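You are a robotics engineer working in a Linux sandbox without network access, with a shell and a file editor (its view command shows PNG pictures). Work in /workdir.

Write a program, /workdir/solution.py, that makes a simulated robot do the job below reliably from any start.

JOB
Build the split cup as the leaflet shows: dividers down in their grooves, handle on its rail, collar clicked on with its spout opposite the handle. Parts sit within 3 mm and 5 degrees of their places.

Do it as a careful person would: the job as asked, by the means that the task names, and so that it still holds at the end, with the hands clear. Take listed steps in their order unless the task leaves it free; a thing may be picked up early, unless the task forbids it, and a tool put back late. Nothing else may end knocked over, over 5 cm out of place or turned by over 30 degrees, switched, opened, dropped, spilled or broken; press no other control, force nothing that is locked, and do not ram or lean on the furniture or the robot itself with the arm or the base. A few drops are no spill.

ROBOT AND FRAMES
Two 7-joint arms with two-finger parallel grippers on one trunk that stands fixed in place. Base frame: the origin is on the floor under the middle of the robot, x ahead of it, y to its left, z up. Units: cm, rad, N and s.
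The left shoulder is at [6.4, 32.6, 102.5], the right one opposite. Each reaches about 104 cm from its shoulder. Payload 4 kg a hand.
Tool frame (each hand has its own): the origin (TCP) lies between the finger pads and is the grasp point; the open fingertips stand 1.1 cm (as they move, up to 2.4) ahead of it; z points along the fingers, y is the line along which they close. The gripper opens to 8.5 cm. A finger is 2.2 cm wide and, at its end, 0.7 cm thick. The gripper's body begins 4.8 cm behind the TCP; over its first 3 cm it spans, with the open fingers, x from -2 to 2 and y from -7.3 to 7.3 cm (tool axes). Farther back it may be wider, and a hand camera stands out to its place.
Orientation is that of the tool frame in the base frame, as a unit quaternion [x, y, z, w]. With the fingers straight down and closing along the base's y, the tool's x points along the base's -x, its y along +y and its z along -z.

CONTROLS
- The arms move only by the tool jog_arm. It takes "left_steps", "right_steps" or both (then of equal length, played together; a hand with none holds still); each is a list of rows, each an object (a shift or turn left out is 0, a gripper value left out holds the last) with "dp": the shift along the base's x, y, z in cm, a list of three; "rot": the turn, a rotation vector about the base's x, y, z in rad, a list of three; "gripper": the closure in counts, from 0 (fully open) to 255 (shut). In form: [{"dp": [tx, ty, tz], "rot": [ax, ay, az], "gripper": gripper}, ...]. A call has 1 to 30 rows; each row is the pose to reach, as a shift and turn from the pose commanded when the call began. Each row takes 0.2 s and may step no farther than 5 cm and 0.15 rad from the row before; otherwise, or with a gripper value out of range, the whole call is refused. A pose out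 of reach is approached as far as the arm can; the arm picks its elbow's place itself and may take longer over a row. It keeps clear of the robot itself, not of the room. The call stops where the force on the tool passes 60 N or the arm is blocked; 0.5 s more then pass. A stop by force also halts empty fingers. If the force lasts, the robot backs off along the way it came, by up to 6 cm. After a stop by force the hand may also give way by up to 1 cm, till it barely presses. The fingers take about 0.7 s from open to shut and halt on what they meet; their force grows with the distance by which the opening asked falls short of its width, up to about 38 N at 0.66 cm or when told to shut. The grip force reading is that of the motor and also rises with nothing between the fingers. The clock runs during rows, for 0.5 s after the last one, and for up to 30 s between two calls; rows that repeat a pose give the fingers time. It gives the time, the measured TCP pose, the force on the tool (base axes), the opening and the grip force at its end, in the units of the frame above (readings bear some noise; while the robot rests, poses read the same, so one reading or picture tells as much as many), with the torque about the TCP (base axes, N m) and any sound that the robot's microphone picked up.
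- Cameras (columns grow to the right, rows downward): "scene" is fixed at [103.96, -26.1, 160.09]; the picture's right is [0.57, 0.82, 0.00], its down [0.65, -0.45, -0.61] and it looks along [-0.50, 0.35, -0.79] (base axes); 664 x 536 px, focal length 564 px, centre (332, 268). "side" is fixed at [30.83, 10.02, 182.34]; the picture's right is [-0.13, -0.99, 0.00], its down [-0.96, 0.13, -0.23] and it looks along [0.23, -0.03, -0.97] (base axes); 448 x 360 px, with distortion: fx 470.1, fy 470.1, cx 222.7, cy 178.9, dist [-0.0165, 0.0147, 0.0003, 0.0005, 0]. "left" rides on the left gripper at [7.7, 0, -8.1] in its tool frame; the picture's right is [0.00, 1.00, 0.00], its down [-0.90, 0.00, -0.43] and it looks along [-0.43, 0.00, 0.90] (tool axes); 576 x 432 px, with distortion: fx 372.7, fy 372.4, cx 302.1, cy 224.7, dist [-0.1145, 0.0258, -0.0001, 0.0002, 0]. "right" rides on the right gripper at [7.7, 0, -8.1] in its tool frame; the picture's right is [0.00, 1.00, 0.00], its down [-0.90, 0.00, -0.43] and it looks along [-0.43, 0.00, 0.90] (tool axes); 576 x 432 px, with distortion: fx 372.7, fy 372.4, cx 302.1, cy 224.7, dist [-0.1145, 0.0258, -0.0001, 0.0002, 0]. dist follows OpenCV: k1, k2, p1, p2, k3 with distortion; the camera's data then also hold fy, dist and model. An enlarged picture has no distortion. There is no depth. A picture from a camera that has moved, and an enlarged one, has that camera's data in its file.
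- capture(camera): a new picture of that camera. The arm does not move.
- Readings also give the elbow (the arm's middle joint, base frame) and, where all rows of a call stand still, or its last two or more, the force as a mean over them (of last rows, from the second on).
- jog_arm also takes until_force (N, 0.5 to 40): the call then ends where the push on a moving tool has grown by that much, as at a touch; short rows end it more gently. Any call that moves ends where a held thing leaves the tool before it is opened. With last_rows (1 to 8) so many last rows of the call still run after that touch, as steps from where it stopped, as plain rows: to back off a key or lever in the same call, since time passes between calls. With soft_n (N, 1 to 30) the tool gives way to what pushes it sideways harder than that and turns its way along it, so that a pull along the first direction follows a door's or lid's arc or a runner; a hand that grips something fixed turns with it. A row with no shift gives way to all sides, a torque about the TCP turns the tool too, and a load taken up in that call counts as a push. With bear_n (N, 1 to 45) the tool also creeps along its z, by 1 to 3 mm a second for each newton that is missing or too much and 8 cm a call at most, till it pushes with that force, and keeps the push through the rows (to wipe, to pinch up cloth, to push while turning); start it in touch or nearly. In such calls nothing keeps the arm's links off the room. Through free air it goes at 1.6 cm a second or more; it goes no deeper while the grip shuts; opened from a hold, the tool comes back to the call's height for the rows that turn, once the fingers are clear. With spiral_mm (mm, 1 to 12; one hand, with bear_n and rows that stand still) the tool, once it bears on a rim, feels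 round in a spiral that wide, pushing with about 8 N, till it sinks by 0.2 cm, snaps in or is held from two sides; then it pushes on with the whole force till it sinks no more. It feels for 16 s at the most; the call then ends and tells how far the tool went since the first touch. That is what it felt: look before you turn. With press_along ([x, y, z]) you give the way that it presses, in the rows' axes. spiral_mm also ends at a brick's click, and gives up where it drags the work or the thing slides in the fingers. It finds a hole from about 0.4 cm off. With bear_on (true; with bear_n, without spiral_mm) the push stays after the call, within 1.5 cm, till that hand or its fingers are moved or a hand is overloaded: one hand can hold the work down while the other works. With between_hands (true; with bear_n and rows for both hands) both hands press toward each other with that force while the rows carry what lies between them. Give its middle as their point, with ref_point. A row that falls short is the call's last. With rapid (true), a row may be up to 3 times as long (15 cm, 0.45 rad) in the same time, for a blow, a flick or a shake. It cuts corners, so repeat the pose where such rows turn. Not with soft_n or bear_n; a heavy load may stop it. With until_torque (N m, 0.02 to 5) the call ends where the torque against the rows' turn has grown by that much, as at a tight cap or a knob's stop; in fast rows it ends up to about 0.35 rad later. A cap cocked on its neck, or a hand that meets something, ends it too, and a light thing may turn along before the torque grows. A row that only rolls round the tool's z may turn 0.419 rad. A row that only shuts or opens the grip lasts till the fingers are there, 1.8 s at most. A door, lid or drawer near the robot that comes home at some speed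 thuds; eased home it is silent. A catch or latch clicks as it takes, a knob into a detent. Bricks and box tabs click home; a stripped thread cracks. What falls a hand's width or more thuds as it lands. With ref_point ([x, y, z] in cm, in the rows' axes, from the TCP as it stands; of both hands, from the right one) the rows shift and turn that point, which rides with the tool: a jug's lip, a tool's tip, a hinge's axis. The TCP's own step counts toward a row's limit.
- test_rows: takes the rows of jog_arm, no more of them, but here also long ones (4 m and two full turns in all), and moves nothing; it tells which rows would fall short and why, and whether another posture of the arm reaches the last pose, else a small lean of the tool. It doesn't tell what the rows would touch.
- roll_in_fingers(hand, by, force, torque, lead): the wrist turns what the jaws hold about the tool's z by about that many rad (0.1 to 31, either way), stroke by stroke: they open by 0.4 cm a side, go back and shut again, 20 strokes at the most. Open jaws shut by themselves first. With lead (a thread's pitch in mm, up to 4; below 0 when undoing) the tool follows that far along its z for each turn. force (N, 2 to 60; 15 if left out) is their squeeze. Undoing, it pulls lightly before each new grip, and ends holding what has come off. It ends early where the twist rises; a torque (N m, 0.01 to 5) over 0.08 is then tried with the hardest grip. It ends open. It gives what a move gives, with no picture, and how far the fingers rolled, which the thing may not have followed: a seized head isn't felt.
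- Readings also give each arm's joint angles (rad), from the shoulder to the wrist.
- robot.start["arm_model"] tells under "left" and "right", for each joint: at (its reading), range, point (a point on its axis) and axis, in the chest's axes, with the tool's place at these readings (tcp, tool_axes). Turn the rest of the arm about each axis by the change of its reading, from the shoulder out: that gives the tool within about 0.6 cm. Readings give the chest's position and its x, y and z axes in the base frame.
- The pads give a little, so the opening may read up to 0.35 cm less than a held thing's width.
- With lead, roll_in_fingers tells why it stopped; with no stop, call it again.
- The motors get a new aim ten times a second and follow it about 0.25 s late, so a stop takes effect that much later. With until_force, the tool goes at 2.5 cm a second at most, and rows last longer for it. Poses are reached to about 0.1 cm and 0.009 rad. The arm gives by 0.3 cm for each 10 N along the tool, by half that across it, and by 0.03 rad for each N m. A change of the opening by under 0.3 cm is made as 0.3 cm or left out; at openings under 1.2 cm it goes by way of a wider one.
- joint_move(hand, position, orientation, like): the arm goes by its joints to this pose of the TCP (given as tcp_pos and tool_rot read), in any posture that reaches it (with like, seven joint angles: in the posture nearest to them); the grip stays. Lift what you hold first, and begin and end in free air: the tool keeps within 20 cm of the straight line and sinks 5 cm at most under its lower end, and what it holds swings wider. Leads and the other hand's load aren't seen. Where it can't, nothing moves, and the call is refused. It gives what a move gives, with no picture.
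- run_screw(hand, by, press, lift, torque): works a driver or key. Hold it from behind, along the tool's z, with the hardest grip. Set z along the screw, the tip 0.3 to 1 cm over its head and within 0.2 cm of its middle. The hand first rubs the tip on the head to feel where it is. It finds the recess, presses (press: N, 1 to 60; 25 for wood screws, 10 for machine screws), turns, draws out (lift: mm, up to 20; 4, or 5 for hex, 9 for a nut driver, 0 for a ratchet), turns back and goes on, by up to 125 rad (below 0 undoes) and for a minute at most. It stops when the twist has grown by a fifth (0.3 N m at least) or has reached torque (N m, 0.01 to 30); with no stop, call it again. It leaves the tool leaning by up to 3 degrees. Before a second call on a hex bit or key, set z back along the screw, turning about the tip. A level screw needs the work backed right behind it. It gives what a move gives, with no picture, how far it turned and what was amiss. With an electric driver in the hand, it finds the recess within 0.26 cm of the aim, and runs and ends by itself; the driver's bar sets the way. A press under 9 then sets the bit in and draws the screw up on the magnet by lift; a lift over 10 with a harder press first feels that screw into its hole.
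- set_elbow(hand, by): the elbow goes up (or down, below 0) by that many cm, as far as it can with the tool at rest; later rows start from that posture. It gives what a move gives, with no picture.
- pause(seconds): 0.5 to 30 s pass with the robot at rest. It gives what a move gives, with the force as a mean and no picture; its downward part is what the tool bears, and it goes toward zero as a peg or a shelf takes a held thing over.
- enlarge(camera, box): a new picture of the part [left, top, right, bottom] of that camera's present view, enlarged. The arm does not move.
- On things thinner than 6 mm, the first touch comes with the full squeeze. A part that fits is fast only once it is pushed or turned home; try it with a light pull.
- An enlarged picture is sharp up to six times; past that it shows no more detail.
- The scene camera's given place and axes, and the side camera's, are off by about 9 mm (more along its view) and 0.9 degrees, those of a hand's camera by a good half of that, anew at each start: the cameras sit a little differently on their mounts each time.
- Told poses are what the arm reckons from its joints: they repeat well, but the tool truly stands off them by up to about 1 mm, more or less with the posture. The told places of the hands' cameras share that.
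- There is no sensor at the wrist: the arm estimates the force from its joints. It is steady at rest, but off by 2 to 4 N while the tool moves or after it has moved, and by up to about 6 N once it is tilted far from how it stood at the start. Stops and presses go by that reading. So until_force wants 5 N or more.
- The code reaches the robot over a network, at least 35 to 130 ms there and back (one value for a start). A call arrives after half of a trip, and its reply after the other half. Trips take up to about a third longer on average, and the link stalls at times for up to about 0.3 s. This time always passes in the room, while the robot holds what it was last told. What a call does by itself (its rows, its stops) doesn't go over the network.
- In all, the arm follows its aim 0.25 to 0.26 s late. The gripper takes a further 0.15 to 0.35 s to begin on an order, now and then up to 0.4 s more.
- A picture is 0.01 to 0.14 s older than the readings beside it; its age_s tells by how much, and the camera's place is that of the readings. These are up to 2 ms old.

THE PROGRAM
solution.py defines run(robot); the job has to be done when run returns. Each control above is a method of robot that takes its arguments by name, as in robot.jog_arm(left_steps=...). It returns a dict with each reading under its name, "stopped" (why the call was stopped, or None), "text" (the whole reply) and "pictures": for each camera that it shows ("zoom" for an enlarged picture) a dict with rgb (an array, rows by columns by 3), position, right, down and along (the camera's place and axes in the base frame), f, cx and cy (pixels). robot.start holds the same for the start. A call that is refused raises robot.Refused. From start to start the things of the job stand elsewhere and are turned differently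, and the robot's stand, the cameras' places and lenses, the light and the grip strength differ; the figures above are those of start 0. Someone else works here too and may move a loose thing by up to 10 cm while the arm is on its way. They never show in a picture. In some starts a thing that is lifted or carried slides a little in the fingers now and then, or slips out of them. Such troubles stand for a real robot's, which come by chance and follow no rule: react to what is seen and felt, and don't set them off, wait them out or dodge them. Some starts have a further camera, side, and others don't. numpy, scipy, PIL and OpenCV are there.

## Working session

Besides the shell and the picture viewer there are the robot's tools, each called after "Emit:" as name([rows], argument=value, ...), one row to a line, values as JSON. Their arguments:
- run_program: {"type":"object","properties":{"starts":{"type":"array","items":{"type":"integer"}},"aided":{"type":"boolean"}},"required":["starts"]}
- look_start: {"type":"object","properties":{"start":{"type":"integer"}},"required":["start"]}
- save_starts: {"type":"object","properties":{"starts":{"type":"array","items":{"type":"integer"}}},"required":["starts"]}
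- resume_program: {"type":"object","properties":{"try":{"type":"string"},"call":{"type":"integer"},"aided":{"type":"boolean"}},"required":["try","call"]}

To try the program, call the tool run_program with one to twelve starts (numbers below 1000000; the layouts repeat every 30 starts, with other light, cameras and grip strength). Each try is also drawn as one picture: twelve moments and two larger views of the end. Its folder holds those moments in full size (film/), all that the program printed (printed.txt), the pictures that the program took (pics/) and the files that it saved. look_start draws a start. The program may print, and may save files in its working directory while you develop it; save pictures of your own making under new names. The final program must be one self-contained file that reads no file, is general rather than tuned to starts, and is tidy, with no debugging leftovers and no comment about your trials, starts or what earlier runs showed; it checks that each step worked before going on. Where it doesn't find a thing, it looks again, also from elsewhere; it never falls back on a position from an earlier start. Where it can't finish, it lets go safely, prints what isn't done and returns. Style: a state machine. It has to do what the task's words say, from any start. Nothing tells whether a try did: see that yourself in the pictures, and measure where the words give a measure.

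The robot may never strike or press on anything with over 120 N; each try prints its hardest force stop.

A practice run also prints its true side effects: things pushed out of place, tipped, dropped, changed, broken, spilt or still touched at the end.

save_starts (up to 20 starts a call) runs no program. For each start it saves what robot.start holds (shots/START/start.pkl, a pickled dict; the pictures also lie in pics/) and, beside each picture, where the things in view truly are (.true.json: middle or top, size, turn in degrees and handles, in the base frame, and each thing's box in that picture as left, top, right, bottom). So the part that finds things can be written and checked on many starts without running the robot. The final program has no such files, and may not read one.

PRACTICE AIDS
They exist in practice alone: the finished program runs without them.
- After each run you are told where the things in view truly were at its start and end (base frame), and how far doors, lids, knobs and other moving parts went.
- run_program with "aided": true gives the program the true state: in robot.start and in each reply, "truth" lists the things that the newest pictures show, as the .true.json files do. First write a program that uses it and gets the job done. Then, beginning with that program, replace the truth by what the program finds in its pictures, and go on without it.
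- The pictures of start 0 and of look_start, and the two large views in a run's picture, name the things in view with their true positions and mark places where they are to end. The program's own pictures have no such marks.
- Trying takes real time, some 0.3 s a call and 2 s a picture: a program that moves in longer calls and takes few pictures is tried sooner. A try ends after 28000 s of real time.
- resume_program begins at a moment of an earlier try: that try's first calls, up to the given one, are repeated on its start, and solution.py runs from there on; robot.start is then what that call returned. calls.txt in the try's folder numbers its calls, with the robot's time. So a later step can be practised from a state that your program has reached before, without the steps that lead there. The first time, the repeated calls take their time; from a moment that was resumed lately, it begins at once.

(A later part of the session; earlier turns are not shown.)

```bash
cd /workdir && cat src/f_arm.py src/g_things.py src/h_bench.py
```

```text
# ---------------------------------------------------------------- the arms

UPPER_ARM, FOREARM, WRIST_TO_TCP = 42.08, 31.44, 30.95
REACH, MOST_BEND, MOST_ROLL = 72.8, 1.95, 2.85
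OPEN, SHUT = 8.52, 0.0


class Setback(Exception):
    """A step did not work out; the state machine looks again and tries anew."""


class Link:
    """The robot and its latest readings."""

    def __init__(self, robot):
        self.robot = robot
        self.readings = robot.start

    def call(self, control, **arguments):
        try:
            reply = getattr(self.robot, control)(**arguments)
        except self.robot.Refused as refusal:
            raise Setback(f"{control} was refused: {refusal}") from refusal
        if "t" in reply:
            self.readings = reply
        return reply


class Arm:
    def __init__(self, link, name):
        self.link, self.name = link, name
        start = link.robot.start
        self.side = 1 if name == "left" else -1
        self.shoulder = np.add(start["chest position"], start["arm_model"][name]["point"][1])
        self.mount = Mount()
        self.lens = start["pictures"][name]
        self.tool_to_camera = inverse(self.frame) @ View(self.lens, self.mount).told
        self.load = self.in_hand = None

    def reading(self, key):
        return np.array(self.link.readings[f"{self.name}_{key}"], float)

    @property
    def frame(self):
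        return pose(self.reading("tcp_pos"), Rotation.from_quat(self.reading("tool_rot")).as_rotvec())

    @property
    def gap(self):
        return float(self.reading("finger_gap"))

    def bearing(self, point):
        return heading_of(point - self.shoulder)

    def posture(self, frame, elbow=None):
        """Wrist's distance from the shoulder, its bend and its roll (0 in mid-range) at a pose."""
        wrist = apply(frame, (0, 0, -WRIST_TO_TCP)) - self.shoulder
        stretch, line = np.linalg.norm(wrist), unit(wrist)
        out = UP if elbow is None else elbow - self.shoulder
        along = min((UPPER_ARM ** 2 - FOREARM ** 2 + stretch ** 2) / (2 * stretch), UPPER_ARM - 0.01)
        joint = line * along + unit(out - line * (out @ line)) * math.sqrt(UPPER_ARM ** 2 - along ** 2)
        forearm = unit(wrist - joint) @ frame[:3, :3]
        return stretch, math.acos(forearm[2]), -heading_of(forearm)

    def strain(self, frame):
        """0 for an easy pose, rising to 1 at the arm's limits and beyond 1 past them."""
        stretch, bend, roll = self.posture(frame)
        return max(0.0, 1 + (stretch - REACH) / 4, 1 + (28 - stretch) / 4, 1 + (0.1 - bend) / 0.25,
                   1 + (bend - MOST_BEND) / 0.25, 1 + (abs(roll) - MOST_ROLL) / 0.4)

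    def within_reach(self, frame):
        """The pose, drawn level toward the shoulder as far as the arm needs."""
        while self.posture(frame)[0] > REACH - 0.3:
            frame = pose(-0.5 * toward(self.bearing(apply(frame, (0, 0, -WRIST_TO_TCP))))) @ frame
        return frame

    def path(self, start, target, pace=4.0):
        """Poses, one for each row, that lead straight to the target within the wrist's range."""
        lean = swing(start[:3, 2], target[:3, 2])
        leaned = pose(target[:3, 3], lean) @ pose(turn=rotvec(start))
        twist = rotvec(inverse(leaned) @ target)[2]
        elbow = self.reading("elbow")
        roll = self.posture(start, elbow)[2]
        if np.allclose(start, self.frame):
            roll = self.side * self.reading("joint angles")[6]
        roll += wrap(self.posture(leaned, elbow)[2] - self.posture(start, elbow)[2]) + twist
        if abs(roll) > math.pi + (0.3 if abs(twist) < 0.5 else 0):
            twist -= math.copysign(2 * math.pi, roll)
        travel = target[:3, 3] - start[:3, 3]
        turning = math.hypot(twist, np.linalg.norm(lean))
        count = max(1, math.ceil(max(np.linalg.norm(travel) / pace, turning / 0.13)))
        shares = np.arange(1, count + 1) / count
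        return [pose(start[:3, 3] + travel * s, lean * s) @ pose(turn=rotvec(start)) @ spin(z=twist * s)
                for s in shares]

    def follow(self, poses, **options):
        """Runs the poses as rows. Returns whether the arm was stopped on the way."""
        base = self.frame
        for first in range(0, len(poses), 20):
            chunk = poses[first:first + 20]
            rows = [{"dp": (p[:3, 3] - base[:3, 3]).tolist(),
                     "rot": rotvec(p @ inverse(base)).tolist()} for p in chunk]
            reply = self.link.call("jog_arm", **{f"{self.name}_steps": rows}, **options)
            if self.load:
                self.load.frame = self.frame @ self.in_hand
            if reply["stopped"] or not self.is_at(chunk[-1]):
                return bool(reply["stopped"])
            base = chunk[-1]
        return False

    def is_at(self, target):
        miss = inverse(target) @ self.frame
        return np.linalg.norm(miss[:3, 3]) < 0.6 and np.linalg.norm(rotvec(miss)) < 0.04

    def move(self, target, pace=4.0):
        stopped = self.follow(self.path(self.frame, target, pace))
        if stopped or not self.is_at(target):
            raise Setback(f"the {self.name} arm did not get to {target[:3, 3].round()}")

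    def feel(self, target, force, pace=0.5):
        """Moves until the push has grown by `force`. Returns whether it met something."""
        return self.follow(self.path(self.frame, target, pace), until_force=force)

    def settle(self, target, point=(0, 0, 0), within=0.03):
        """Nudges the tool until this point of its frame lies where the target pose puts it."""
        for _ in range(8):
            frame = self.frame
            miss = apply(target, point) - apply(frame, point)
            askew = np.linalg.norm(rotvec(inverse(frame) @ target))
            if np.linalg.norm(miss * (1, 1, 0.3)) < within and askew < 0.008:
                return
            self.move(target if askew > 0.006 else pose(miss) @ frame)

    def grip(self, gap):
        counts = round(np.interp(gap, (0, 0.56, 1.85, 5.24, OPEN), (255, 240, 200, 100, 0)))
        self.link.call("jog_arm", **{f"{self.name}_steps": [{"gripper": counts}] * 3})

    def box_round(self, points):
        """The part of the camera's view, in its pixels, that holds these points."""
        local = apply(inverse(self.frame @ self.tool_to_camera @ self.mount.error), points)
        flat = np.clip(local[:, :2] / np.maximum(local[:, 2:], 1.0), -1, 1)
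        squared = (flat ** 2).sum(1, keepdims=True)
        k1, k2 = self.lens.get("dist", (0, 0))[:2]
        pixels = self.lens["f"] * flat * (1 + k1 * squared + k2 * squared ** 2)
        pixels += (self.lens["cx"], self.lens["cy"])
        full = np.array(self.lens["rgb"].shape[1::-1], float)
        low, high = np.clip(pixels.min(0), 0, full), np.clip(pixels.max(0), 0, full)
        size = full * np.clip(((high - low) / full).max(), 1 / 6, 1)
        corner = np.clip((low + high - size) / 2, 0, full - size)
        return [int(v) for v in (*corner, *(corner + size))]

    def picture(self, points=None):
        """An enlarged picture of these points, or of the whole view."""
        height, width = self.lens["rgb"].shape[:2]
        box = [0, 0, width, height] if points is None else self.box_round(points)
        return self.link.call("enlarge", camera=self.name, box=box)["pictures"]["zoom"]


# ---------------------------------------------------------------- the things of the job

@dataclass
class Grasp:
    """A tool pose in a thing's frame; `held` is that pose once the fingers have squared it."""

    frame: np.ndarray
    held: np.ndarray
    width: float
    opening: float
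    cost: float


def grasps_at(point, closing, approach, width, opening, depth, pitches, leans=(0,), cost=0.0):
    """Grasps whose fingertips go `depth` past the point, pitched about the closing line."""
    result = []
    for flip, pitch, lean in itertools.product((1, -1), pitches, leans):
        y, z = flip * np.array(closing, float), np.array(approach, float)
        pad = pose(point, rotvec(np.c_[np.cross(y, z), y, z]))
        tool = spin(y=rad(pitch)) @ shift(z=depth - fingertip(width))
        result.append(Grasp(pad @ spin(x=rad(lean)) @ tool, pad @ tool, width, opening,
                            cost + (pitch / 20) ** 2 + (lean / 4) ** 2))
    return result


@dataclass(eq=False)
class Thing:
    name: str
    tint: str
    shape: Shape
    grasps: list
    seat: np.ndarray = None  # its place in the cup's frame
    entry: float = 0.0  # how far above its seat it first meets the cup
    twins: tuple = (np.eye(4),)  # the turns that leave it looking the same
    lies: tuple = (np.eye(4),)  # the ways in which it can rest, standing first
    presses: list = None  # tool poses, as grasps, that push it home
    frame: np.ndarray = None  # where it was last seen
    seated: bool = False

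    def __post_init__(self):
        corners = self.shape.corners()
        self.middle = (corners.min(0) + corners.max(0)) / 2
        self.box = np.array(list(itertools.product(*zip(corners.min(0), corners.max(0)))))
        self.outline = self.shape.points[::max(1, len(self.shape.points) // 60)]

    @property
    def centre(self):
        return apply(self.frame, self.middle)

    def resting(self, turned, z):
        """The pose, turned like this, that is centred on the origin and rests at height z."""
        x, y, _ = apply(turned, self.middle)
        return shift(-x, -y, z - apply(turned, self.shape.corners())[:, 2].min()) @ turned

    def turn_between(self, a, b):
        return min(np.linalg.norm(rotvec(inverse(a) @ b @ twin)) for twin in self.twins)


def make_cup():
    grasps = []
    for angle in (90, 75, 105, -90, -75, -105):
        out = toward(rad(angle))
        grasps += grasps_at(out * 4.25 + UP * (CUP_HEIGHT - 1), out, -UP, 0.4, 1.5, 1.3,
                            (0, 12, -12, 24, -24), cost=abs(abs(angle) - 90) / 30)
    return Thing("cup", "white", cup_shape(), grasps)


def make_divider(colour, side):
    top = UP * DIVIDER_HEIGHT
    grasps = grasps_at(top - UP * 0.9, (0, 1, 0), -UP, 2 * DIVIDER_HALF, 2.0, 0.9,
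                       (0, 10, -10, 20, -20, 28, -28), (0, 3, -3))
    presses = grasps_at(top, (1, 0, 0), -UP, SHUT, SHUT, 0, (0,))
    presses += grasps_at(top, (0, 1, 0), -UP, SHUT, SHUT, 0, (0,), cost=1)
    return Thing(f"{colour} divider", colour, divider_shape(colour), grasps,
                 seat=shift(y=side * GROOVES[colour], z=CUP_FLOOR), entry=CUP_HEIGHT - CUP_FLOOR,
                 twins=(np.eye(4), spin(z=math.pi)), lies=(np.eye(4), spin(x=math.pi / 2)),
                 presses=presses)


def make_handle():
    grasps = grasps_at((2.3, 0, 3.9), (0, 1, 0), -UP, 1.6, 3.4, 1.3,
                       (0, 10, -10, 20, -20, 30, -30), (0, 5, -5, 10, -10))
    grasps += grasps_at((1.65, 0, 3.8), (1, 0, 0), -UP, 4.2, 6.0, 1.0, (0, 15, -15, 30, -30), cost=1)
    for side, slant in itertools.product((1, -1), (25, 35, 45, 55, 65)):
        approach = np.array([0, -side * math.sin(rad(slant)), -math.cos(rad(slant))])
        grasps += grasps_at((1.65, 0, 3.0) - approach * 0.9, (1, 0, 0), approach, 4.2, 5.6, 0.6, (0,),
                            cost=2 + abs(slant - 45) / 20)
    over = shift(z=HANDLE_HEIGHT) @ spin(x=math.pi)
    presses = grasps_at((0.55, 0, HANDLE_HEIGHT), (1, 0, 0), -UP, SHUT, SHUT, 0, (0,), (0, 8, -8))
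    return Thing("handle", "purple", handle_shape(), grasps, seat=shift(RAIL_X, 0, RAIL_FOOT),
                 entry=RAIL_TOP - RAIL_FOOT, twins=(np.eye(4), over),
                 lies=(np.eye(4), spin(x=math.pi / 2)), presses=presses)


def make_collar():
    grasps, presses = [], []
    for angle in (180, 160, 200, 140, 220, 120, 240, 60, 300):
        out = toward(rad(angle))
        for pitch in (0, 10, -10, 20, -20):
            point = out * 4.24 + UP * (1.85 + 1.1 * math.sin(rad(abs(pitch))))
            grasps += grasps_at(point, out, -UP, 0.45, 1.7, 0.5, (pitch,), cost=abs(angle - 180) / 60)
    for angle in (90, 70, 110):
        presses += grasps_at(UP * COLLAR_HEIGHT, toward(rad(angle)), -UP, 7.9, 7.9, 0, (0, 8, -8),
                             cost=abs(angle - 90) / 20)
    return Thing("collar", "grey", collar_shape(), grasps, entry=COLLAR_SKIRT, presses=presses,
                 seat=shift(z=CUP_HEIGHT - COLLAR_SKIRT) @ spin(z=math.pi))


# ---------------------------------------------------------------- the bench: what stands where

BOARD_THICKNESS, LEAFLET_HEIGHT = 0.9, 29.0
SIGHT = np.array([-math.sin(rad(21)), 0.0, math.cos(rad(21))])


class Bench:
    """The table and all on it, and moves and viewpoints that keep clear of them."""

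    def __init__(self, link):
        self.arms = [Arm(link, "left"), Arm(link, "right")]
        self.cup, self.handle, self.collar = make_cup(), make_handle(), make_collar()
        self.dividers = [make_divider(colour, side) for colour in GROOVES for side in (1, -1)]
        self.parts = self.dividers + [self.handle, self.collar]
        self.table = self.edge = self.leaflet = self.grid = self.wood = None
        self.slots = []

    def other(self, arm):
        return self.arms[arm is self.arms[0]]

    def bodies(self, but=()):
        things = [t for t in [self.cup] + self.parts if t.frame is not None and t not in but]
        return [(thing.shape, thing.frame) for thing in things] + self.slots

    def set_cup(self, frame):
        self.cup.frame = frame
        for part in self.parts:
            if part.seated:
                part.frame = frame @ part.seat

    def floor(self, points):
        """The height of the table, or of a board on it, under each point."""
        if self.wood is None:
            return self.table + BOARD_THICKNESS
        cells = np.round((points[:, :2] - self.grid.low) / self.grid.cell).astype(int)
        cells = np.clip(cells, 0, self.grid.size - 1)
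        return self.table + BOARD_THICKNESS * self.wood[cells[:, 0], cells[:, 1]]

    def room(self, points, but=()):
        """How far each point is from the leaflet, what lies behind it, and all things."""
        normal, offset = self.leaflet
        room = np.maximum(points @ normal + offset, points[:, 2] - self.table - LEAFLET_HEIGHT)
        for shape, frame in self.bodies(but):
            local = apply(inverse(frame), points)
            near = np.linalg.norm(local, axis=1) < 24
            if near.any():
                room[near] = np.minimum(room[near], shape.distance(local[near]))
        return room

    def clearance(self, arm, frames, gap=None, but=(), alone=False):
        """The least room round the hand and its load at these poses; alone, the other hand aside."""
        spheres = hand_spheres(arm.gap if gap is None else gap)
        if arm.load and arm.load not in but:
            outline = apply(arm.in_hand, arm.load.outline)
            spheres = np.vstack([spheres, np.c_[outline, np.zeros(len(outline))]])
        points = np.concatenate([apply(frame, spheres[:, :3]) for frame in frames])
        room = np.minimum(self.room(points, (arm.load, *but)), points[:, 2] - self.floor(points))
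        if not alone:
            other = self.other(arm)
            hand = hand_spheres(other.gap)
            apart = cdist(points, apply(other.frame, hand[:, :3])) - hand[:, 3] - 1.0
            room = np.minimum(room, apart.min(1))
        return (room - np.tile(spheres[:, 3], len(frames))).min()

    def routes(self, arm, target):
        """Lists of waypoints that may lead to the target, the most direct first."""
        def raised(frame, height):
            return arm.within_reach(shift(z=max(0, self.table + height - frame[2, 3])) @ frame)

        start = arm.frame
        yield [target]
        for height in (20, 26, 32):
            yield [raised(start, height), raised(target, height), target]
        for drawn in (0.8, 0.6):
            between = (start[:3, 3] + target[:3, 3]) / 2
            between = arm.shoulder + (between - arm.shoulder) * drawn
            between[2] = self.table + 30
            turns = [tool_down(between, heading_of(-frame[:3, 0])) for frame in (start, target)]
            yield [raised(start, 26), *turns, raised(target, 26), target]

    def travel(self, arm, target):
        if self.table is None:
            return arm.move(target)
        ends = min(self.clearance(arm, [frame]) for frame in (arm.frame, target))
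        for route in self.routes(arm, target):
            legs = list(itertools.pairwise([arm.frame] + route))
            poses = [p for a, b in legs for p in arm.path(a, b, pace=1.5)]
            if (all(arm.posture(p)[0] < REACH + 0.3 and arm.posture(p)[1] < MOST_BEND + 0.1 for p in poses)
                    and self.clearance(arm, poses) > min(2.0, ends - 0.2)):
                for waypoint in route:
                    arm.move(waypoint)
                return
        raise Setback(f"no clear way for the {arm.name} arm to {target[:3, 3].round()}")

    def park(self, arm):
        self.travel(arm, tool_down((36, 46 * arm.side, self.table + 32), rad(70) * arm.side))

    def viewpoint(self, arm, points, heading, pitch, distance, but=()):
        """The clear tool pose, nearest to the wish, from which the camera sees the points."""
        other, middle = self.other(arm), points.mean(0)
        bodies = self.bodies(but) + [(hand_shape(other.gap), other.frame)]
        wishes = itertools.product(range(-180, 180, 15), range(-40, 41, 10), (0, 4, 8, 14, -4))
        for turn, tip, farther in sorted(
                wishes, key=lambda w: (w[0] / 35) ** 2 + (w[1] / 18) ** 2 + (w[2] / 7) ** 2):
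            frame = tool_down((0, 0, 0), heading + rad(turn), np.clip(pitch + rad(tip), -0.7, 0.9))
            eye = middle - frame[:3, :3] @ SIGHT * (distance + farther)
            frame[:3, 3] = eye - frame[:3, :3] @ arm.tool_to_camera[:3, 3]
            if (arm.strain(frame) < 0.8 and self.clearance(arm, [frame]) > 2.5
                    and in_sight(eye, points, bodies).mean() > 0.7):
                return frame
        raise Setback(f"the {arm.name} camera has no view of {middle.round()}")

    def view(self, arm, points=None):
        """A picture from where the arm is, of these points or of all in its sight."""
        hands = [(hand_shape(a.gap), a.frame) for a in (arm, self.other(arm))]
        return View(arm.picture(points), arm.mount, hands + self.bodies())

    def look(self, arm, thing, heading, pitch, distance, margin=1.5):
        """Takes the camera to a view of the thing and returns its picture."""
        points = apply(thing.frame, thing.outline)
        self.travel(arm, self.viewpoint(arm, points, heading, pitch, distance, but=(thing,)))
        return self.view(arm, surround(points, margin))

    def level_spots(self, radius, but=(), on_wood=False):
        """Points with this much level top round them, and how far each is from other things."""
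        spots = []
        for area, z in ((~self.wood, 0), (self.wood, BOARD_THICKNESS))[:1 + on_wood]:
            inner = ndimage.distance_transform_edt(np.pad(area, 1))[1:-1, 1:-1] * self.grid.cell
            keep = (inner > radius)[::2, ::2]
            spots.append(np.c_[self.grid.x[::2, ::2][keep], self.grid.y[::2, ::2][keep],
                               np.full(keep.sum(), self.table + z)])
        spots = np.vstack(spots)
        return spots, self.room(spots + UP * 2, but)


def surround(points, margin):
    return np.concatenate([points + margin * step for step in np.r_[np.eye(3), -np.eye(3)]])
```

```bash
cd /workdir && cat src/i_job.py
```

```text
# ---------------------------------------------------------------- the job

SURVEY_POSES = ((45, 0, 114, 0), (56, 14, 112, 0), (50, 30, 114, 15))  # x, y outward, z, heading
CUP_VIEWS = ((30, 25, 34), (70, 5, 28), (115, 15, 25), (170, -25, 22), (220, 0, 23),
             (270, 10, 21), (315, 28, 28))  # heading from the bearing, pitch, distance
RAIL_HEADING = rad(-115)
BACK_OFF, ABOVE, HOVER = 4.0, 3.0, 0.5
TOUCH = 7.0
HELD_SPREAD = (0.6, 0.05, 0.6, 0.015, 0.2, 0.015)
NUDGED = (0.15, 0.15, 0.08, 0.004, 0.004, 0.02)
MOST_SETBACKS = 3


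@dataclass
class Plan:
    """Which arm takes a thing by which grasp, and to which pose."""

    arm: Arm
    grasp: Grasp
    goal: np.ndarray
    cost: float
    twin: np.ndarray = None  # how the thing is turned in its seat; None if it is only set down


class Job:
    """The state machine: each state is a method that returns the next one."""

    def __init__(self, robot):
        self.link = Link(robot)
        self.bench = Bench(self.link)
        self.cup = self.bench.cup
        self.overview = []
        self.calibrated = []
        self.thing = self.plan = None
        self.views = []
        self.pushes = self.surveys = 0

    def run(self):
        state, setbacks = self.unfold, 0
        while state:
            note("STATE", state.__name__, self.thing and self.thing.name, "t", self.link.readings["t"])
            try:
                state = state()
            except Setback as setback:
                setbacks += 1
                print(f"setback in {state.__name__}: {setback}")
                state = self.recover if setbacks < MOST_SETBACKS else self.give_up
                if setbacks > MOST_SETBACKS:
                    return

    # ---- getting to know the bench

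    def unfold(self):
        for arm in self.bench.arms:
            self.link.call("joint_move", hand=arm.name, position=[40, 24 * arm.side, 110],
                           orientation=[0, 1, 0, 0], like=[0.2 * arm.side, 0.3, -0.2, 1.4, 0.1, 1.45, 2.6])
        return self.survey

    def survey(self):
        """Takes wide pictures from high up and finds the leaflet, the cup and the parts."""
        bench, views = self.bench, []
        aside = np.array([2, -3, 1]) * (self.surveys % 3)
        self.surveys += 1
        for arm in [arm for arm in bench.arms if not arm.load]:
            arm.grip(OPEN)
            for *place, heading in SURVEY_POSES:
                place = (place + aside) * (1, arm.side, 1)
                bench.travel(arm, tool_down(place, rad(heading) * arm.side, rad(13)))
                views.append(bench.view(arm))
        self.overview = views
        bench.leaflet = bench.leaflet or find_leaflet(
            [(a, b) for a, b in itertools.pairwise(views) if a.mount is b.mount])
        if bench.leaflet is None:
            raise Setback("the leaflet was not found")
        heights = [bench.table + CUP_HEIGHT] if self.calibrated else range(77, 93)
        score, rim = find_rim(views, Grid((35, -50), (self.leaflet_foot(74), 50), 0.2), heights)
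        note("rim", score, rim, bench.leaflet)
        if score < 0.2:
            raise Setback("the cup was not found")
        turn = 0 if self.cup.frame is None else heading_of(self.cup.frame[:3, 0])
        bench.set_cup(pose(rim - UP * CUP_HEIGHT, (0, 0, turn)))
        bench.table = self.cup.frame[2, 3]
        if len(views) > len(SURVEY_POSES):
            self.map_bench()
        return self.measure_cup

    def leaflet_foot(self, z):
        normal, offset = self.bench.leaflet
        return -(offset + normal[2] * z) / normal[0]

    def map_bench(self):
        """Finds the table's edge, the boards and, roughly, the loose parts in the overview."""
        bench, views = self.bench, self.overview
        foot = self.leaflet_foot(bench.table)
        bench.edge = find_table_edge(views, Grid((foot - 35, -25), (foot - 12, 35), 0.4), bench.table)
        grid = bench.grid = Grid((bench.edge, -60), (foot, 60), 0.5)
        masks = [tint_mask(view, "wood").astype(np.float32) for view in views]
        wood = grid.blend(views, masks, bench.table + BOARD_THICKNESS, doubt=0.1) > 0.35
        bench.wood = fill_boards(wood)
        for tint in dict.fromkeys(part.tint for part in bench.parts):
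            loose = [part for part in bench.parts if part.tint == tint and not part.seated]
            allowed, frames = np.hypot(grid.x - self.cup.frame[0, 3], grid.y - self.cup.frame[1, 3]) > 5, []
            for part in loose:
                rests = [part.resting(way, bench.table + 0.6) for way in part.lies]
                score, frame = search(part.shape, tint, rests, views, grid, allowed)[0]
                x, y, _ = apply(frame, part.middle)
                allowed = allowed & (np.hypot(grid.x - x, grid.y - y) > 5)
                frames += [frame] * (score > 0.42)
                note("coarse", part.name, round(score, 2), desc(frame), off(part, frame))
            for part, frame in itertools.zip_longest(loose, sorted(frames, key=lambda f: f[0, 3])):
                part.frame = frame
        note("table", bench.table, "edge", bench.edge, "foot", foot)

    def measure_cup(self):
        """Measures the cup from close by and, the first time for a hand, how its camera sits."""
        bench, cup = self.bench, self.cup
        arm = min((arm for arm in bench.arms if not arm.load),
                  key=lambda a: (cup.seated and a in self.calibrated, np.linalg.norm(cup.centre - a.shoulder)))
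        mount = None if arm in self.calibrated else arm.mount
        self.make_way(arm)
        views, frame = [], cup.frame
        for heading, pitch, distance in CUP_VIEWS if mount else CUP_VIEWS[:3]:
            heading = arm.bearing(cup.centre) + arm.side * rad(heading)
            views.append(bench.look(arm, cup, heading, rad(pitch), distance))
            views[-1].blockers = views[-1].blockers[:2]
            frame, _ = fit(cup.shape, views, frame, UNTURNED, (1.8, 1, 0.6, 0.4, 0.2), [RIM], mount=mount)
            agreement = fit(cup.shape, views[-1:], frame, NUDGED, (0.2, 0.1), [RIM])[1]
            note("view", round(agreement, 2), desc(frame), mdesc(arm.mount.error))
            if agreement < 0.5:
                if mount:
                    mount.error = np.eye(4)
                raise Setback("the cup is not where it was")
            bench.set_cup(frame)
        frame = self.find_cup_turn(frame, views)
        frame, agreement = fit(cup.shape, views, frame, UPRIGHT, (0.2, 0.15, 0.1), [RIM, RIBS], mount=mount)
        note("mount", arm.name, mdesc(arm.mount.error), round(agreement, 2), desc(frame), off(cup, frame))
        bench.set_cup(frame)
        bench.table = frame[2, 3]
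        self.calibrated += [arm] * bool(mount)
        if mount and len(self.calibrated) == 1:
            self.map_bench()
        return self.choose

    def find_cup_turn(self, frame, views):
        shape = self.cup.shape
        frame = best_turn(shape, frame, views, [RIBS], np.arange(0, math.pi, rad(1.5)), blur=2.0)
        frame, _ = fit(shape, views, frame, UPRIGHT, (0.15, 0.1), [RIM, RIBS])
        note("rail", [round(edge_score(shape, frame @ spin(z=t), views, [RAIL], 1.5), 2) for t in (0, math.pi)])
        return best_turn(shape, frame, views, [RAIL], (0, math.pi))

    # ---- deciding what comes next

    def choose(self):
        bench = self.bench
        if any(arm.load for arm in bench.arms):
            return self.set_down if self.plan.twin is None else self.align
        if not self.cup.seated:
            self.thing = self.cup
            return self.plan_cup
        if len(self.calibrated) < 2:
            return self.measure_cup
        self.thing = next((part for part in bench.parts if not part.seated), None)
        self.pushes = 0
        return self.locate if self.thing else self.finish

    def plan_cup(self):
        """Picks a bare spot that both arms reach well, with the rail toward the robot."""
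        bench = self.bench
        spots, room = bench.level_spots(6.5, but=(self.cup,))
        if len(spots) == 0:
            raise Setback("there is no free spot for the cup")
        reach = np.max([np.linalg.norm(spots - arm.shoulder, axis=1) for arm in bench.arms], 0)
        goal = pose(spots[np.argmin(reach + 2 * np.maximum(0, 12 - room))], (0, 0, RAIL_HEADING))
        self.plan = self.best_plan(self.cup, self.calibrated, [(goal, None)], rise=1.5)
        if self.plan is None:
            raise Setback("the cup is out of reach")
        self.views = []
        return self.pick

    def locate(self):
        """Measures the part from close by and plans how to take it."""
        bench, part = self.bench, self.thing
        if part.frame is None:
            raise Setback(f"the {part.name} was not found")
        arm = min(bench.arms, key=lambda a: np.linalg.norm(part.centre - a.shoulder))
        self.make_way(arm)
        bearing = arm.bearing(part.centre)
        self.views = [bench.look(arm, part, bearing + arm.side * rad(turn), rad(pitch), 26, margin=3)
                      for turn, pitch in ((25, 22), (85, 8))]
        part.frame = self.measure_loose(part, self.views)
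        seats = [(self.cup.frame @ part.seat @ twin, twin) for twin in part.twins]
        self.plan = (self.best_plan(part, bench.arms, seats, part.entry + ABOVE)
                     or self.plan_restaging(part, seats))
        return self.pick

    def make_way(self, arm):
        self.bench.park(self.bench.other(arm))

    def measure_loose(self, part, views):
        bench, centre = self.bench, part.centre
        rests = [part.resting(way, bench.table + z) for way in part.lies for z in (0, 0.45, 0.9)]
        guesses = []
        for _, frame in search(part.shape, part.tint, rests, views, Grid(centre - 3, centre + 3, 0.2)):
            if len(guesses) < 4 and all(part.turn_between(frame, g) > rad(35) for g in guesses):
                guesses.append(frame)
        if part is bench.collar:
            ring, _ = fit(part.shape, views, guesses[0], TILTED, (1.0, 0.7, 0.4, 0.2), [RING])
            guesses = [best_turn(part.shape, ring, views, [SPOUT], np.arange(0, 2 * math.pi, rad(2)), 2.5)]
        fits = [fit(part.shape, views, guess, FREE, (0.6, 0.4, 0.2, 0.1)) for guess in guesses]
        frame, agreement = max(fits, key=lambda result: result[1])
        note("loose", part.name, [round(f[1], 2) for f in fits], desc(frame), off(part, frame))
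        if agreement < 0.55:
            raise Setback(f"the {part.name} is not where it was")
        return max((frame @ twin for twin in part.twins), key=lambda twin: twin[2, 2])

    def effort(self, arm, thing, frames, opening):
        """How awkward these tool poses are; infinite if one is out of reach or not clear."""
        strain = max(arm.strain(frame) for frame in frames)
        if strain > 1:
            return math.inf
        room = self.bench.clearance(arm, frames, opening, but=(thing,), alone=True)
        return 4 * strain ** 2 + max(0, 0.6 - room) if room > 0.05 else math.inf

    def lift_height(self, thing, frame):
        """How far the thing has to rise to come free of a slot or the cup."""
        if thing is self.cup:
            return 1.5
        local = apply(inverse(self.cup.frame) @ frame, thing.outline)
        on_cup = np.hypot(local[:, 0], local[:, 1]).min() < RAIL_X
        return max(2.9, on_cup * (CUP_HEIGHT + 1 - local[:, 2].min()))

    def best_plan(self, thing, arms, goals, rise, source=None):
        """The easiest way to take the thing from the source to one of the (pose, twin) goals."""
        source = thing.frame if source is None else source
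        lift, plans = shift(z=self.lift_height(thing, source)), []
        for arm, grasp in itertools.product(arms, thing.grasps):
            take = source @ grasp.frame
            ends = [(goal, twin, [goal @ grasp.held, shift(z=rise) @ goal @ grasp.held])
                    for goal, twin in goals]
            ends = [end for end in ends if end[2][0][2, 2] < -0.3 and max(map(arm.strain, end[2])) <= 1]
            if take[2, 2] > -0.3 or not ends:
                continue
            cost = grasp.cost + self.effort(
                arm, thing, [take, take @ shift(z=-BACK_OFF), lift @ take], grasp.opening)
            if cost < min([plan.cost for plan in plans], default=math.inf):
                plans += [Plan(arm, grasp, goal, cost + self.effort(arm, thing, poses, grasp.width + 0.9), twin)
                          for goal, twin, poses in ends]
        plan = min(plans, key=lambda plan: plan.cost, default=None)
        return plan if plan and plan.cost < math.inf else None

    def plan_restaging(self, part, seats):
        """A plan to stand the part on a free spot from which it can be taken to its seat."""
        bench = self.bench
        spots, room = bench.level_spots(np.ptp(part.box[:, 0]) / 2 + 2, but=(part,), on_wood=True)
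        reach = np.max([np.linalg.norm(spots - arm.shoulder, axis=1) for arm in bench.arms], 0)
        worth = reach + 0.5 * np.linalg.norm(spots - part.centre, axis=1) + 3 * np.maximum(0, 11 - room)
        for x, y, z in spots[np.argsort(worth)][:60:12]:
            goals = [shift(x, y) @ part.resting(spin(z=rad(turn)), z) for turn in range(0, 360, 30)]
            goals = [(goal, None) for goal in goals
                     if self.best_plan(part, bench.arms, seats, part.entry + ABOVE, goal)]
            frames = [part.frame @ twin for twin in part.twins]
            plans = [(self.best_plan(part, bench.arms, goals, ABOVE, frame), frame) for frame in frames]
            plans = [(plan, frame) for plan, frame in plans if plan]
            if plans:
                plan, part.frame = min(plans, key=lambda entry: entry[0].cost)
                return plan
        raise Setback(f"the {part.name} cannot be taken as it lies")

    # ---- moving a thing

    def pick(self):
        bench, thing, arm, grasp = self.bench, self.thing, self.plan.arm, self.plan.grasp
        note("plan", arm.name, round(self.plan.cost, 2), "grasp", mdesc(grasp.frame), "goal", desc(self.plan.goal))
        self.make_way(arm)
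        arm.grip(grasp.opening)
        bench.travel(arm, thing.frame @ grasp.frame @ shift(z=-BACK_OFF))
        view = bench.view(arm, surround(apply(thing.frame, thing.outline), 1.0))
        groups = [RIM, RIBS] if thing is self.cup else None
        frame, agreement = fit(thing.shape, [view], thing.frame, (0.05,) * 3 + (0.003,) * 3, (0.25, 0.15), groups)
        note("before grasp", round(agreement, 2), mdesc(inverse(thing.frame) @ frame))
        if agreement < 0.4:
            raise Setback(f"the {thing.name} has been moved")
        thing.frame, take = frame, frame @ grasp.frame
        arm.settle(take @ shift(z=-BACK_OFF), within=0.06)
        if arm.feel(take, TOUCH):
            arm.move(take @ shift(z=-BACK_OFF))
            raise Setback(f"the fingers met something on their way to the {thing.name}")
        arm.settle(take, within=0.05)
        arm.grip(SHUT)
        note("gripped", arm.gap, arm.reading("gripper_force"), arm.reading("wrist_force"))
        arm.load, arm.in_hand = thing, inverse(grasp.held)
        self.hold_gap = arm.gap
        arm.move(shift(z=self.lift_height(thing, frame)) @ arm.frame, pace=0.7)
        note("lifted", arm.gap, arm.reading("wrist_force"))
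        return self.set_down if self.plan.twin is None else self.align

    def set_down(self):
        bench, thing, arm = self.bench, self.thing, self.plan.arm
        target = self.plan.goal @ inverse(arm.in_hand)
        bench.travel(arm, shift(z=1.5 if thing is self.cup else ABOVE) @ target)
        met = arm.feel(shift(z=-0.4) @ target, TOUCH - 1, pace=0.25)
        note("set down", met, mdesc(inverse(self.plan.goal) @ thing.frame), arm.gap)
        self.release(arm, self.plan.grasp.opening)
        thing.frame = self.plan.goal
        if thing is self.cup:
            self.cup.seated = True
        return self.choose

    def release(self, arm, opening):
        arm.load = None
        arm.grip(opening)
        arm.move(arm.within_reach(arm.frame @ shift(z=-BACK_OFF)), pace=1.5)

    def measure_at_cup(self, arm, part, spread, pivot=None, spans=(0.4, 0.2, 0.1)):
        """Measures the cup and the part on or over it with both cameras; returns the agreement."""
        bench, cup = self.bench, self.cup
        points = np.vstack([apply(cup.frame, cup.shape.points[cup.shape.groups == OUTER_RIM]),
                            apply(part.frame, part.outline)])
        views = [bench.view(a, surround(points, 0.8)) for a in (arm, bench.other(arm))]
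        views[1].looseness = 3.0
        frame, agreement = fit(cup.shape, views, cup.frame, NUDGED, (0.4, 0.2, 0.1), [RIM, RIBS, RAIL],
                               register=True)
        note("cup", round(agreement, 2), mdesc(inverse(cup.frame) @ frame), off(cup, frame))
        if agreement < 0.3:
            raise Setback("the cup has been moved")
        bench.set_cup(frame)
        frame, agreement = fit(part.shape, views, part.frame, spread, spans, pivot=pivot)
        note(part.name, round(agreement, 2), "moved", mdesc(inverse(part.frame) @ frame), "to seat", mdesc(inverse(cup.frame @ part.seat) @ frame))
        part.frame = frame
        return agreement

    def align(self):
        """Holds the part just over its seat while the other hand's camera watches from the side."""
        bench, part, arm = self.bench, self.thing, self.plan.arm

        def over_seat(height):
            return self.cup.frame @ shift(z=part.entry + height) @ part.seat @ self.plan.twin

        bench.travel(arm, over_seat(ABOVE) @ inverse(arm.in_hand))
        self.watch(bench.other(arm), part)
        for height in (ABOVE, HOVER, HOVER, HOVER):
            arm.move(over_seat(height) @ inverse(arm.in_hand), pace=1.0)
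            spans = (1.2, 0.7, 0.4, 0.2, 0.1) if height == ABOVE else (0.4, 0.2, 0.1)
            if self.measure_at_cup(arm, part, HELD_SPREAD, inverse(arm.in_hand), spans) < 0.4:
                raise Setback(f"the {part.name} is not seen in the fingers")
            arm.in_hand = inverse(arm.frame) @ part.frame
            miss = inverse(over_seat(HOVER)) @ part.frame
            if np.linalg.norm(miss[:3, 3]) < 0.2 and np.linalg.norm(rotvec(miss)) < 0.03:
                arm.settle(over_seat(HOVER) @ inverse(arm.in_hand), arm.in_hand[:3, 3])
                return self.insert
        raise Setback(f"the {part.name} does not come to rest over its seat")

    def watch(self, arm, part):
        bench, cup = self.bench, self.cup
        entry = cup.frame @ shift(z=part.entry) @ part.seat
        points = apply(entry, part.outline[part.outline[:, 2] < 3])
        heading = min((heading_of(k * cup.frame[:3, 1]) for k in (1, -1)), key=abs)
        arm.grip(OPEN)
        bench.travel(arm, bench.viewpoint(arm, points, heading, rad(32), 27, but=(cup, *bench.parts)))

    def insert(self):
        part, arm = self.thing, self.plan.arm
        seat = self.cup.frame @ part.seat @ self.plan.twin

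        def lower(height, force, pace):
            met = arm.feel(shift(z=height) @ seat @ inverse(arm.in_hand), force, pace)
            note("lower", height, met, mdesc(inverse(seat) @ part.frame), arm.reading("wrist_force"), arm.reading("wrist_torque"))
            return part.frame[2, 3] - seat[2, 3]

        if part is self.bench.collar:
            lower(-0.2, TOUCH, 0.15)
        else:
            if lower(part.entry - 1.3, TOUCH, 0.15) > part.entry - 0.9:
                arm.move(shift(z=part.entry + HOVER) @ seat @ inverse(arm.in_hand), pace=1.0)
                raise Setback(f"the {part.name} did not enter")
            for force in (10, 15):
                if lower(-0.3, force, 0.4) < 0.15:
                    break
        self.release(arm, self.plan.grasp.width + 1.0)
        return self.check

    def check(self):
        part, arm = self.thing, self.plan.arm
        agreement = self.measure_at_cup(arm, part, (0.3, 0.3, 0.5, 0.05, 0.05, 0.05))
        miss = min((inverse(self.cup.frame @ part.seat @ twin) @ part.frame for twin in part.twins),
                   key=lambda m: np.linalg.norm(rotvec(m)))
        if agreement < 0.35 or np.hypot(*miss[:2, 3]) > 0.4:
            raise Setback(f"the {part.name} is not in its place")
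        if abs(miss[2, 3]) > 0.15 or np.linalg.norm(rotvec(miss)) > rad(3) or (
                part is self.bench.collar and not self.pushes):
            return self.press
        part.seated = True
        return self.choose

    def press(self):
        bench, part = self.bench, self.thing
        self.pushes += 1
        if self.pushes > 3:
            raise Setback(f"the {part.name} does not go home")
        seat = self.cup.frame @ part.seat
        rise = shift(z=max(0, part.frame[2, 3] - seat[2, 3]) + 2)
        cost, arm, push = min(
            ((push.cost + self.effort(arm, part, [seat @ push.frame, rise @ seat @ push.frame], push.opening),
              arm, push) for arm in bench.arms for push in part.presses), key=lambda entry: entry[0])
        if cost == math.inf:
            raise Setback(f"the {part.name} cannot be reached to press it home")
        self.make_way(arm)
        arm.grip(push.opening)
        bench.travel(arm, rise @ seat @ push.frame)
        arm.settle(rise @ seat @ push.frame)
        arm.feel(shift(z=-1.5) @ seat @ push.frame, 35, pace=0.15)
        note("pressed", arm.name, mdesc(inverse(seat @ push.frame) @ arm.frame), arm.reading("wrist_force"))
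        arm.move(rise @ shift(z=2) @ seat @ push.frame)
        self.plan.arm = arm
        self.watch(bench.other(arm), part)
        return self.check

    # ---- ends

    def recover(self):
        bench = self.bench
        for arm in bench.arms:
            if arm.load and arm.gap < self.hold_gap - 0.1:
                arm.load = None
        return self.survey

    def finish(self):
        for arm in self.bench.arms:
            self.bench.park(arm)
        print("the split cup is built")

    def give_up(self):
        print("not done:", ", ".join(part.name for part in self.bench.parts if not part.seated))


def run(robot):
    Job(robot).run()
```

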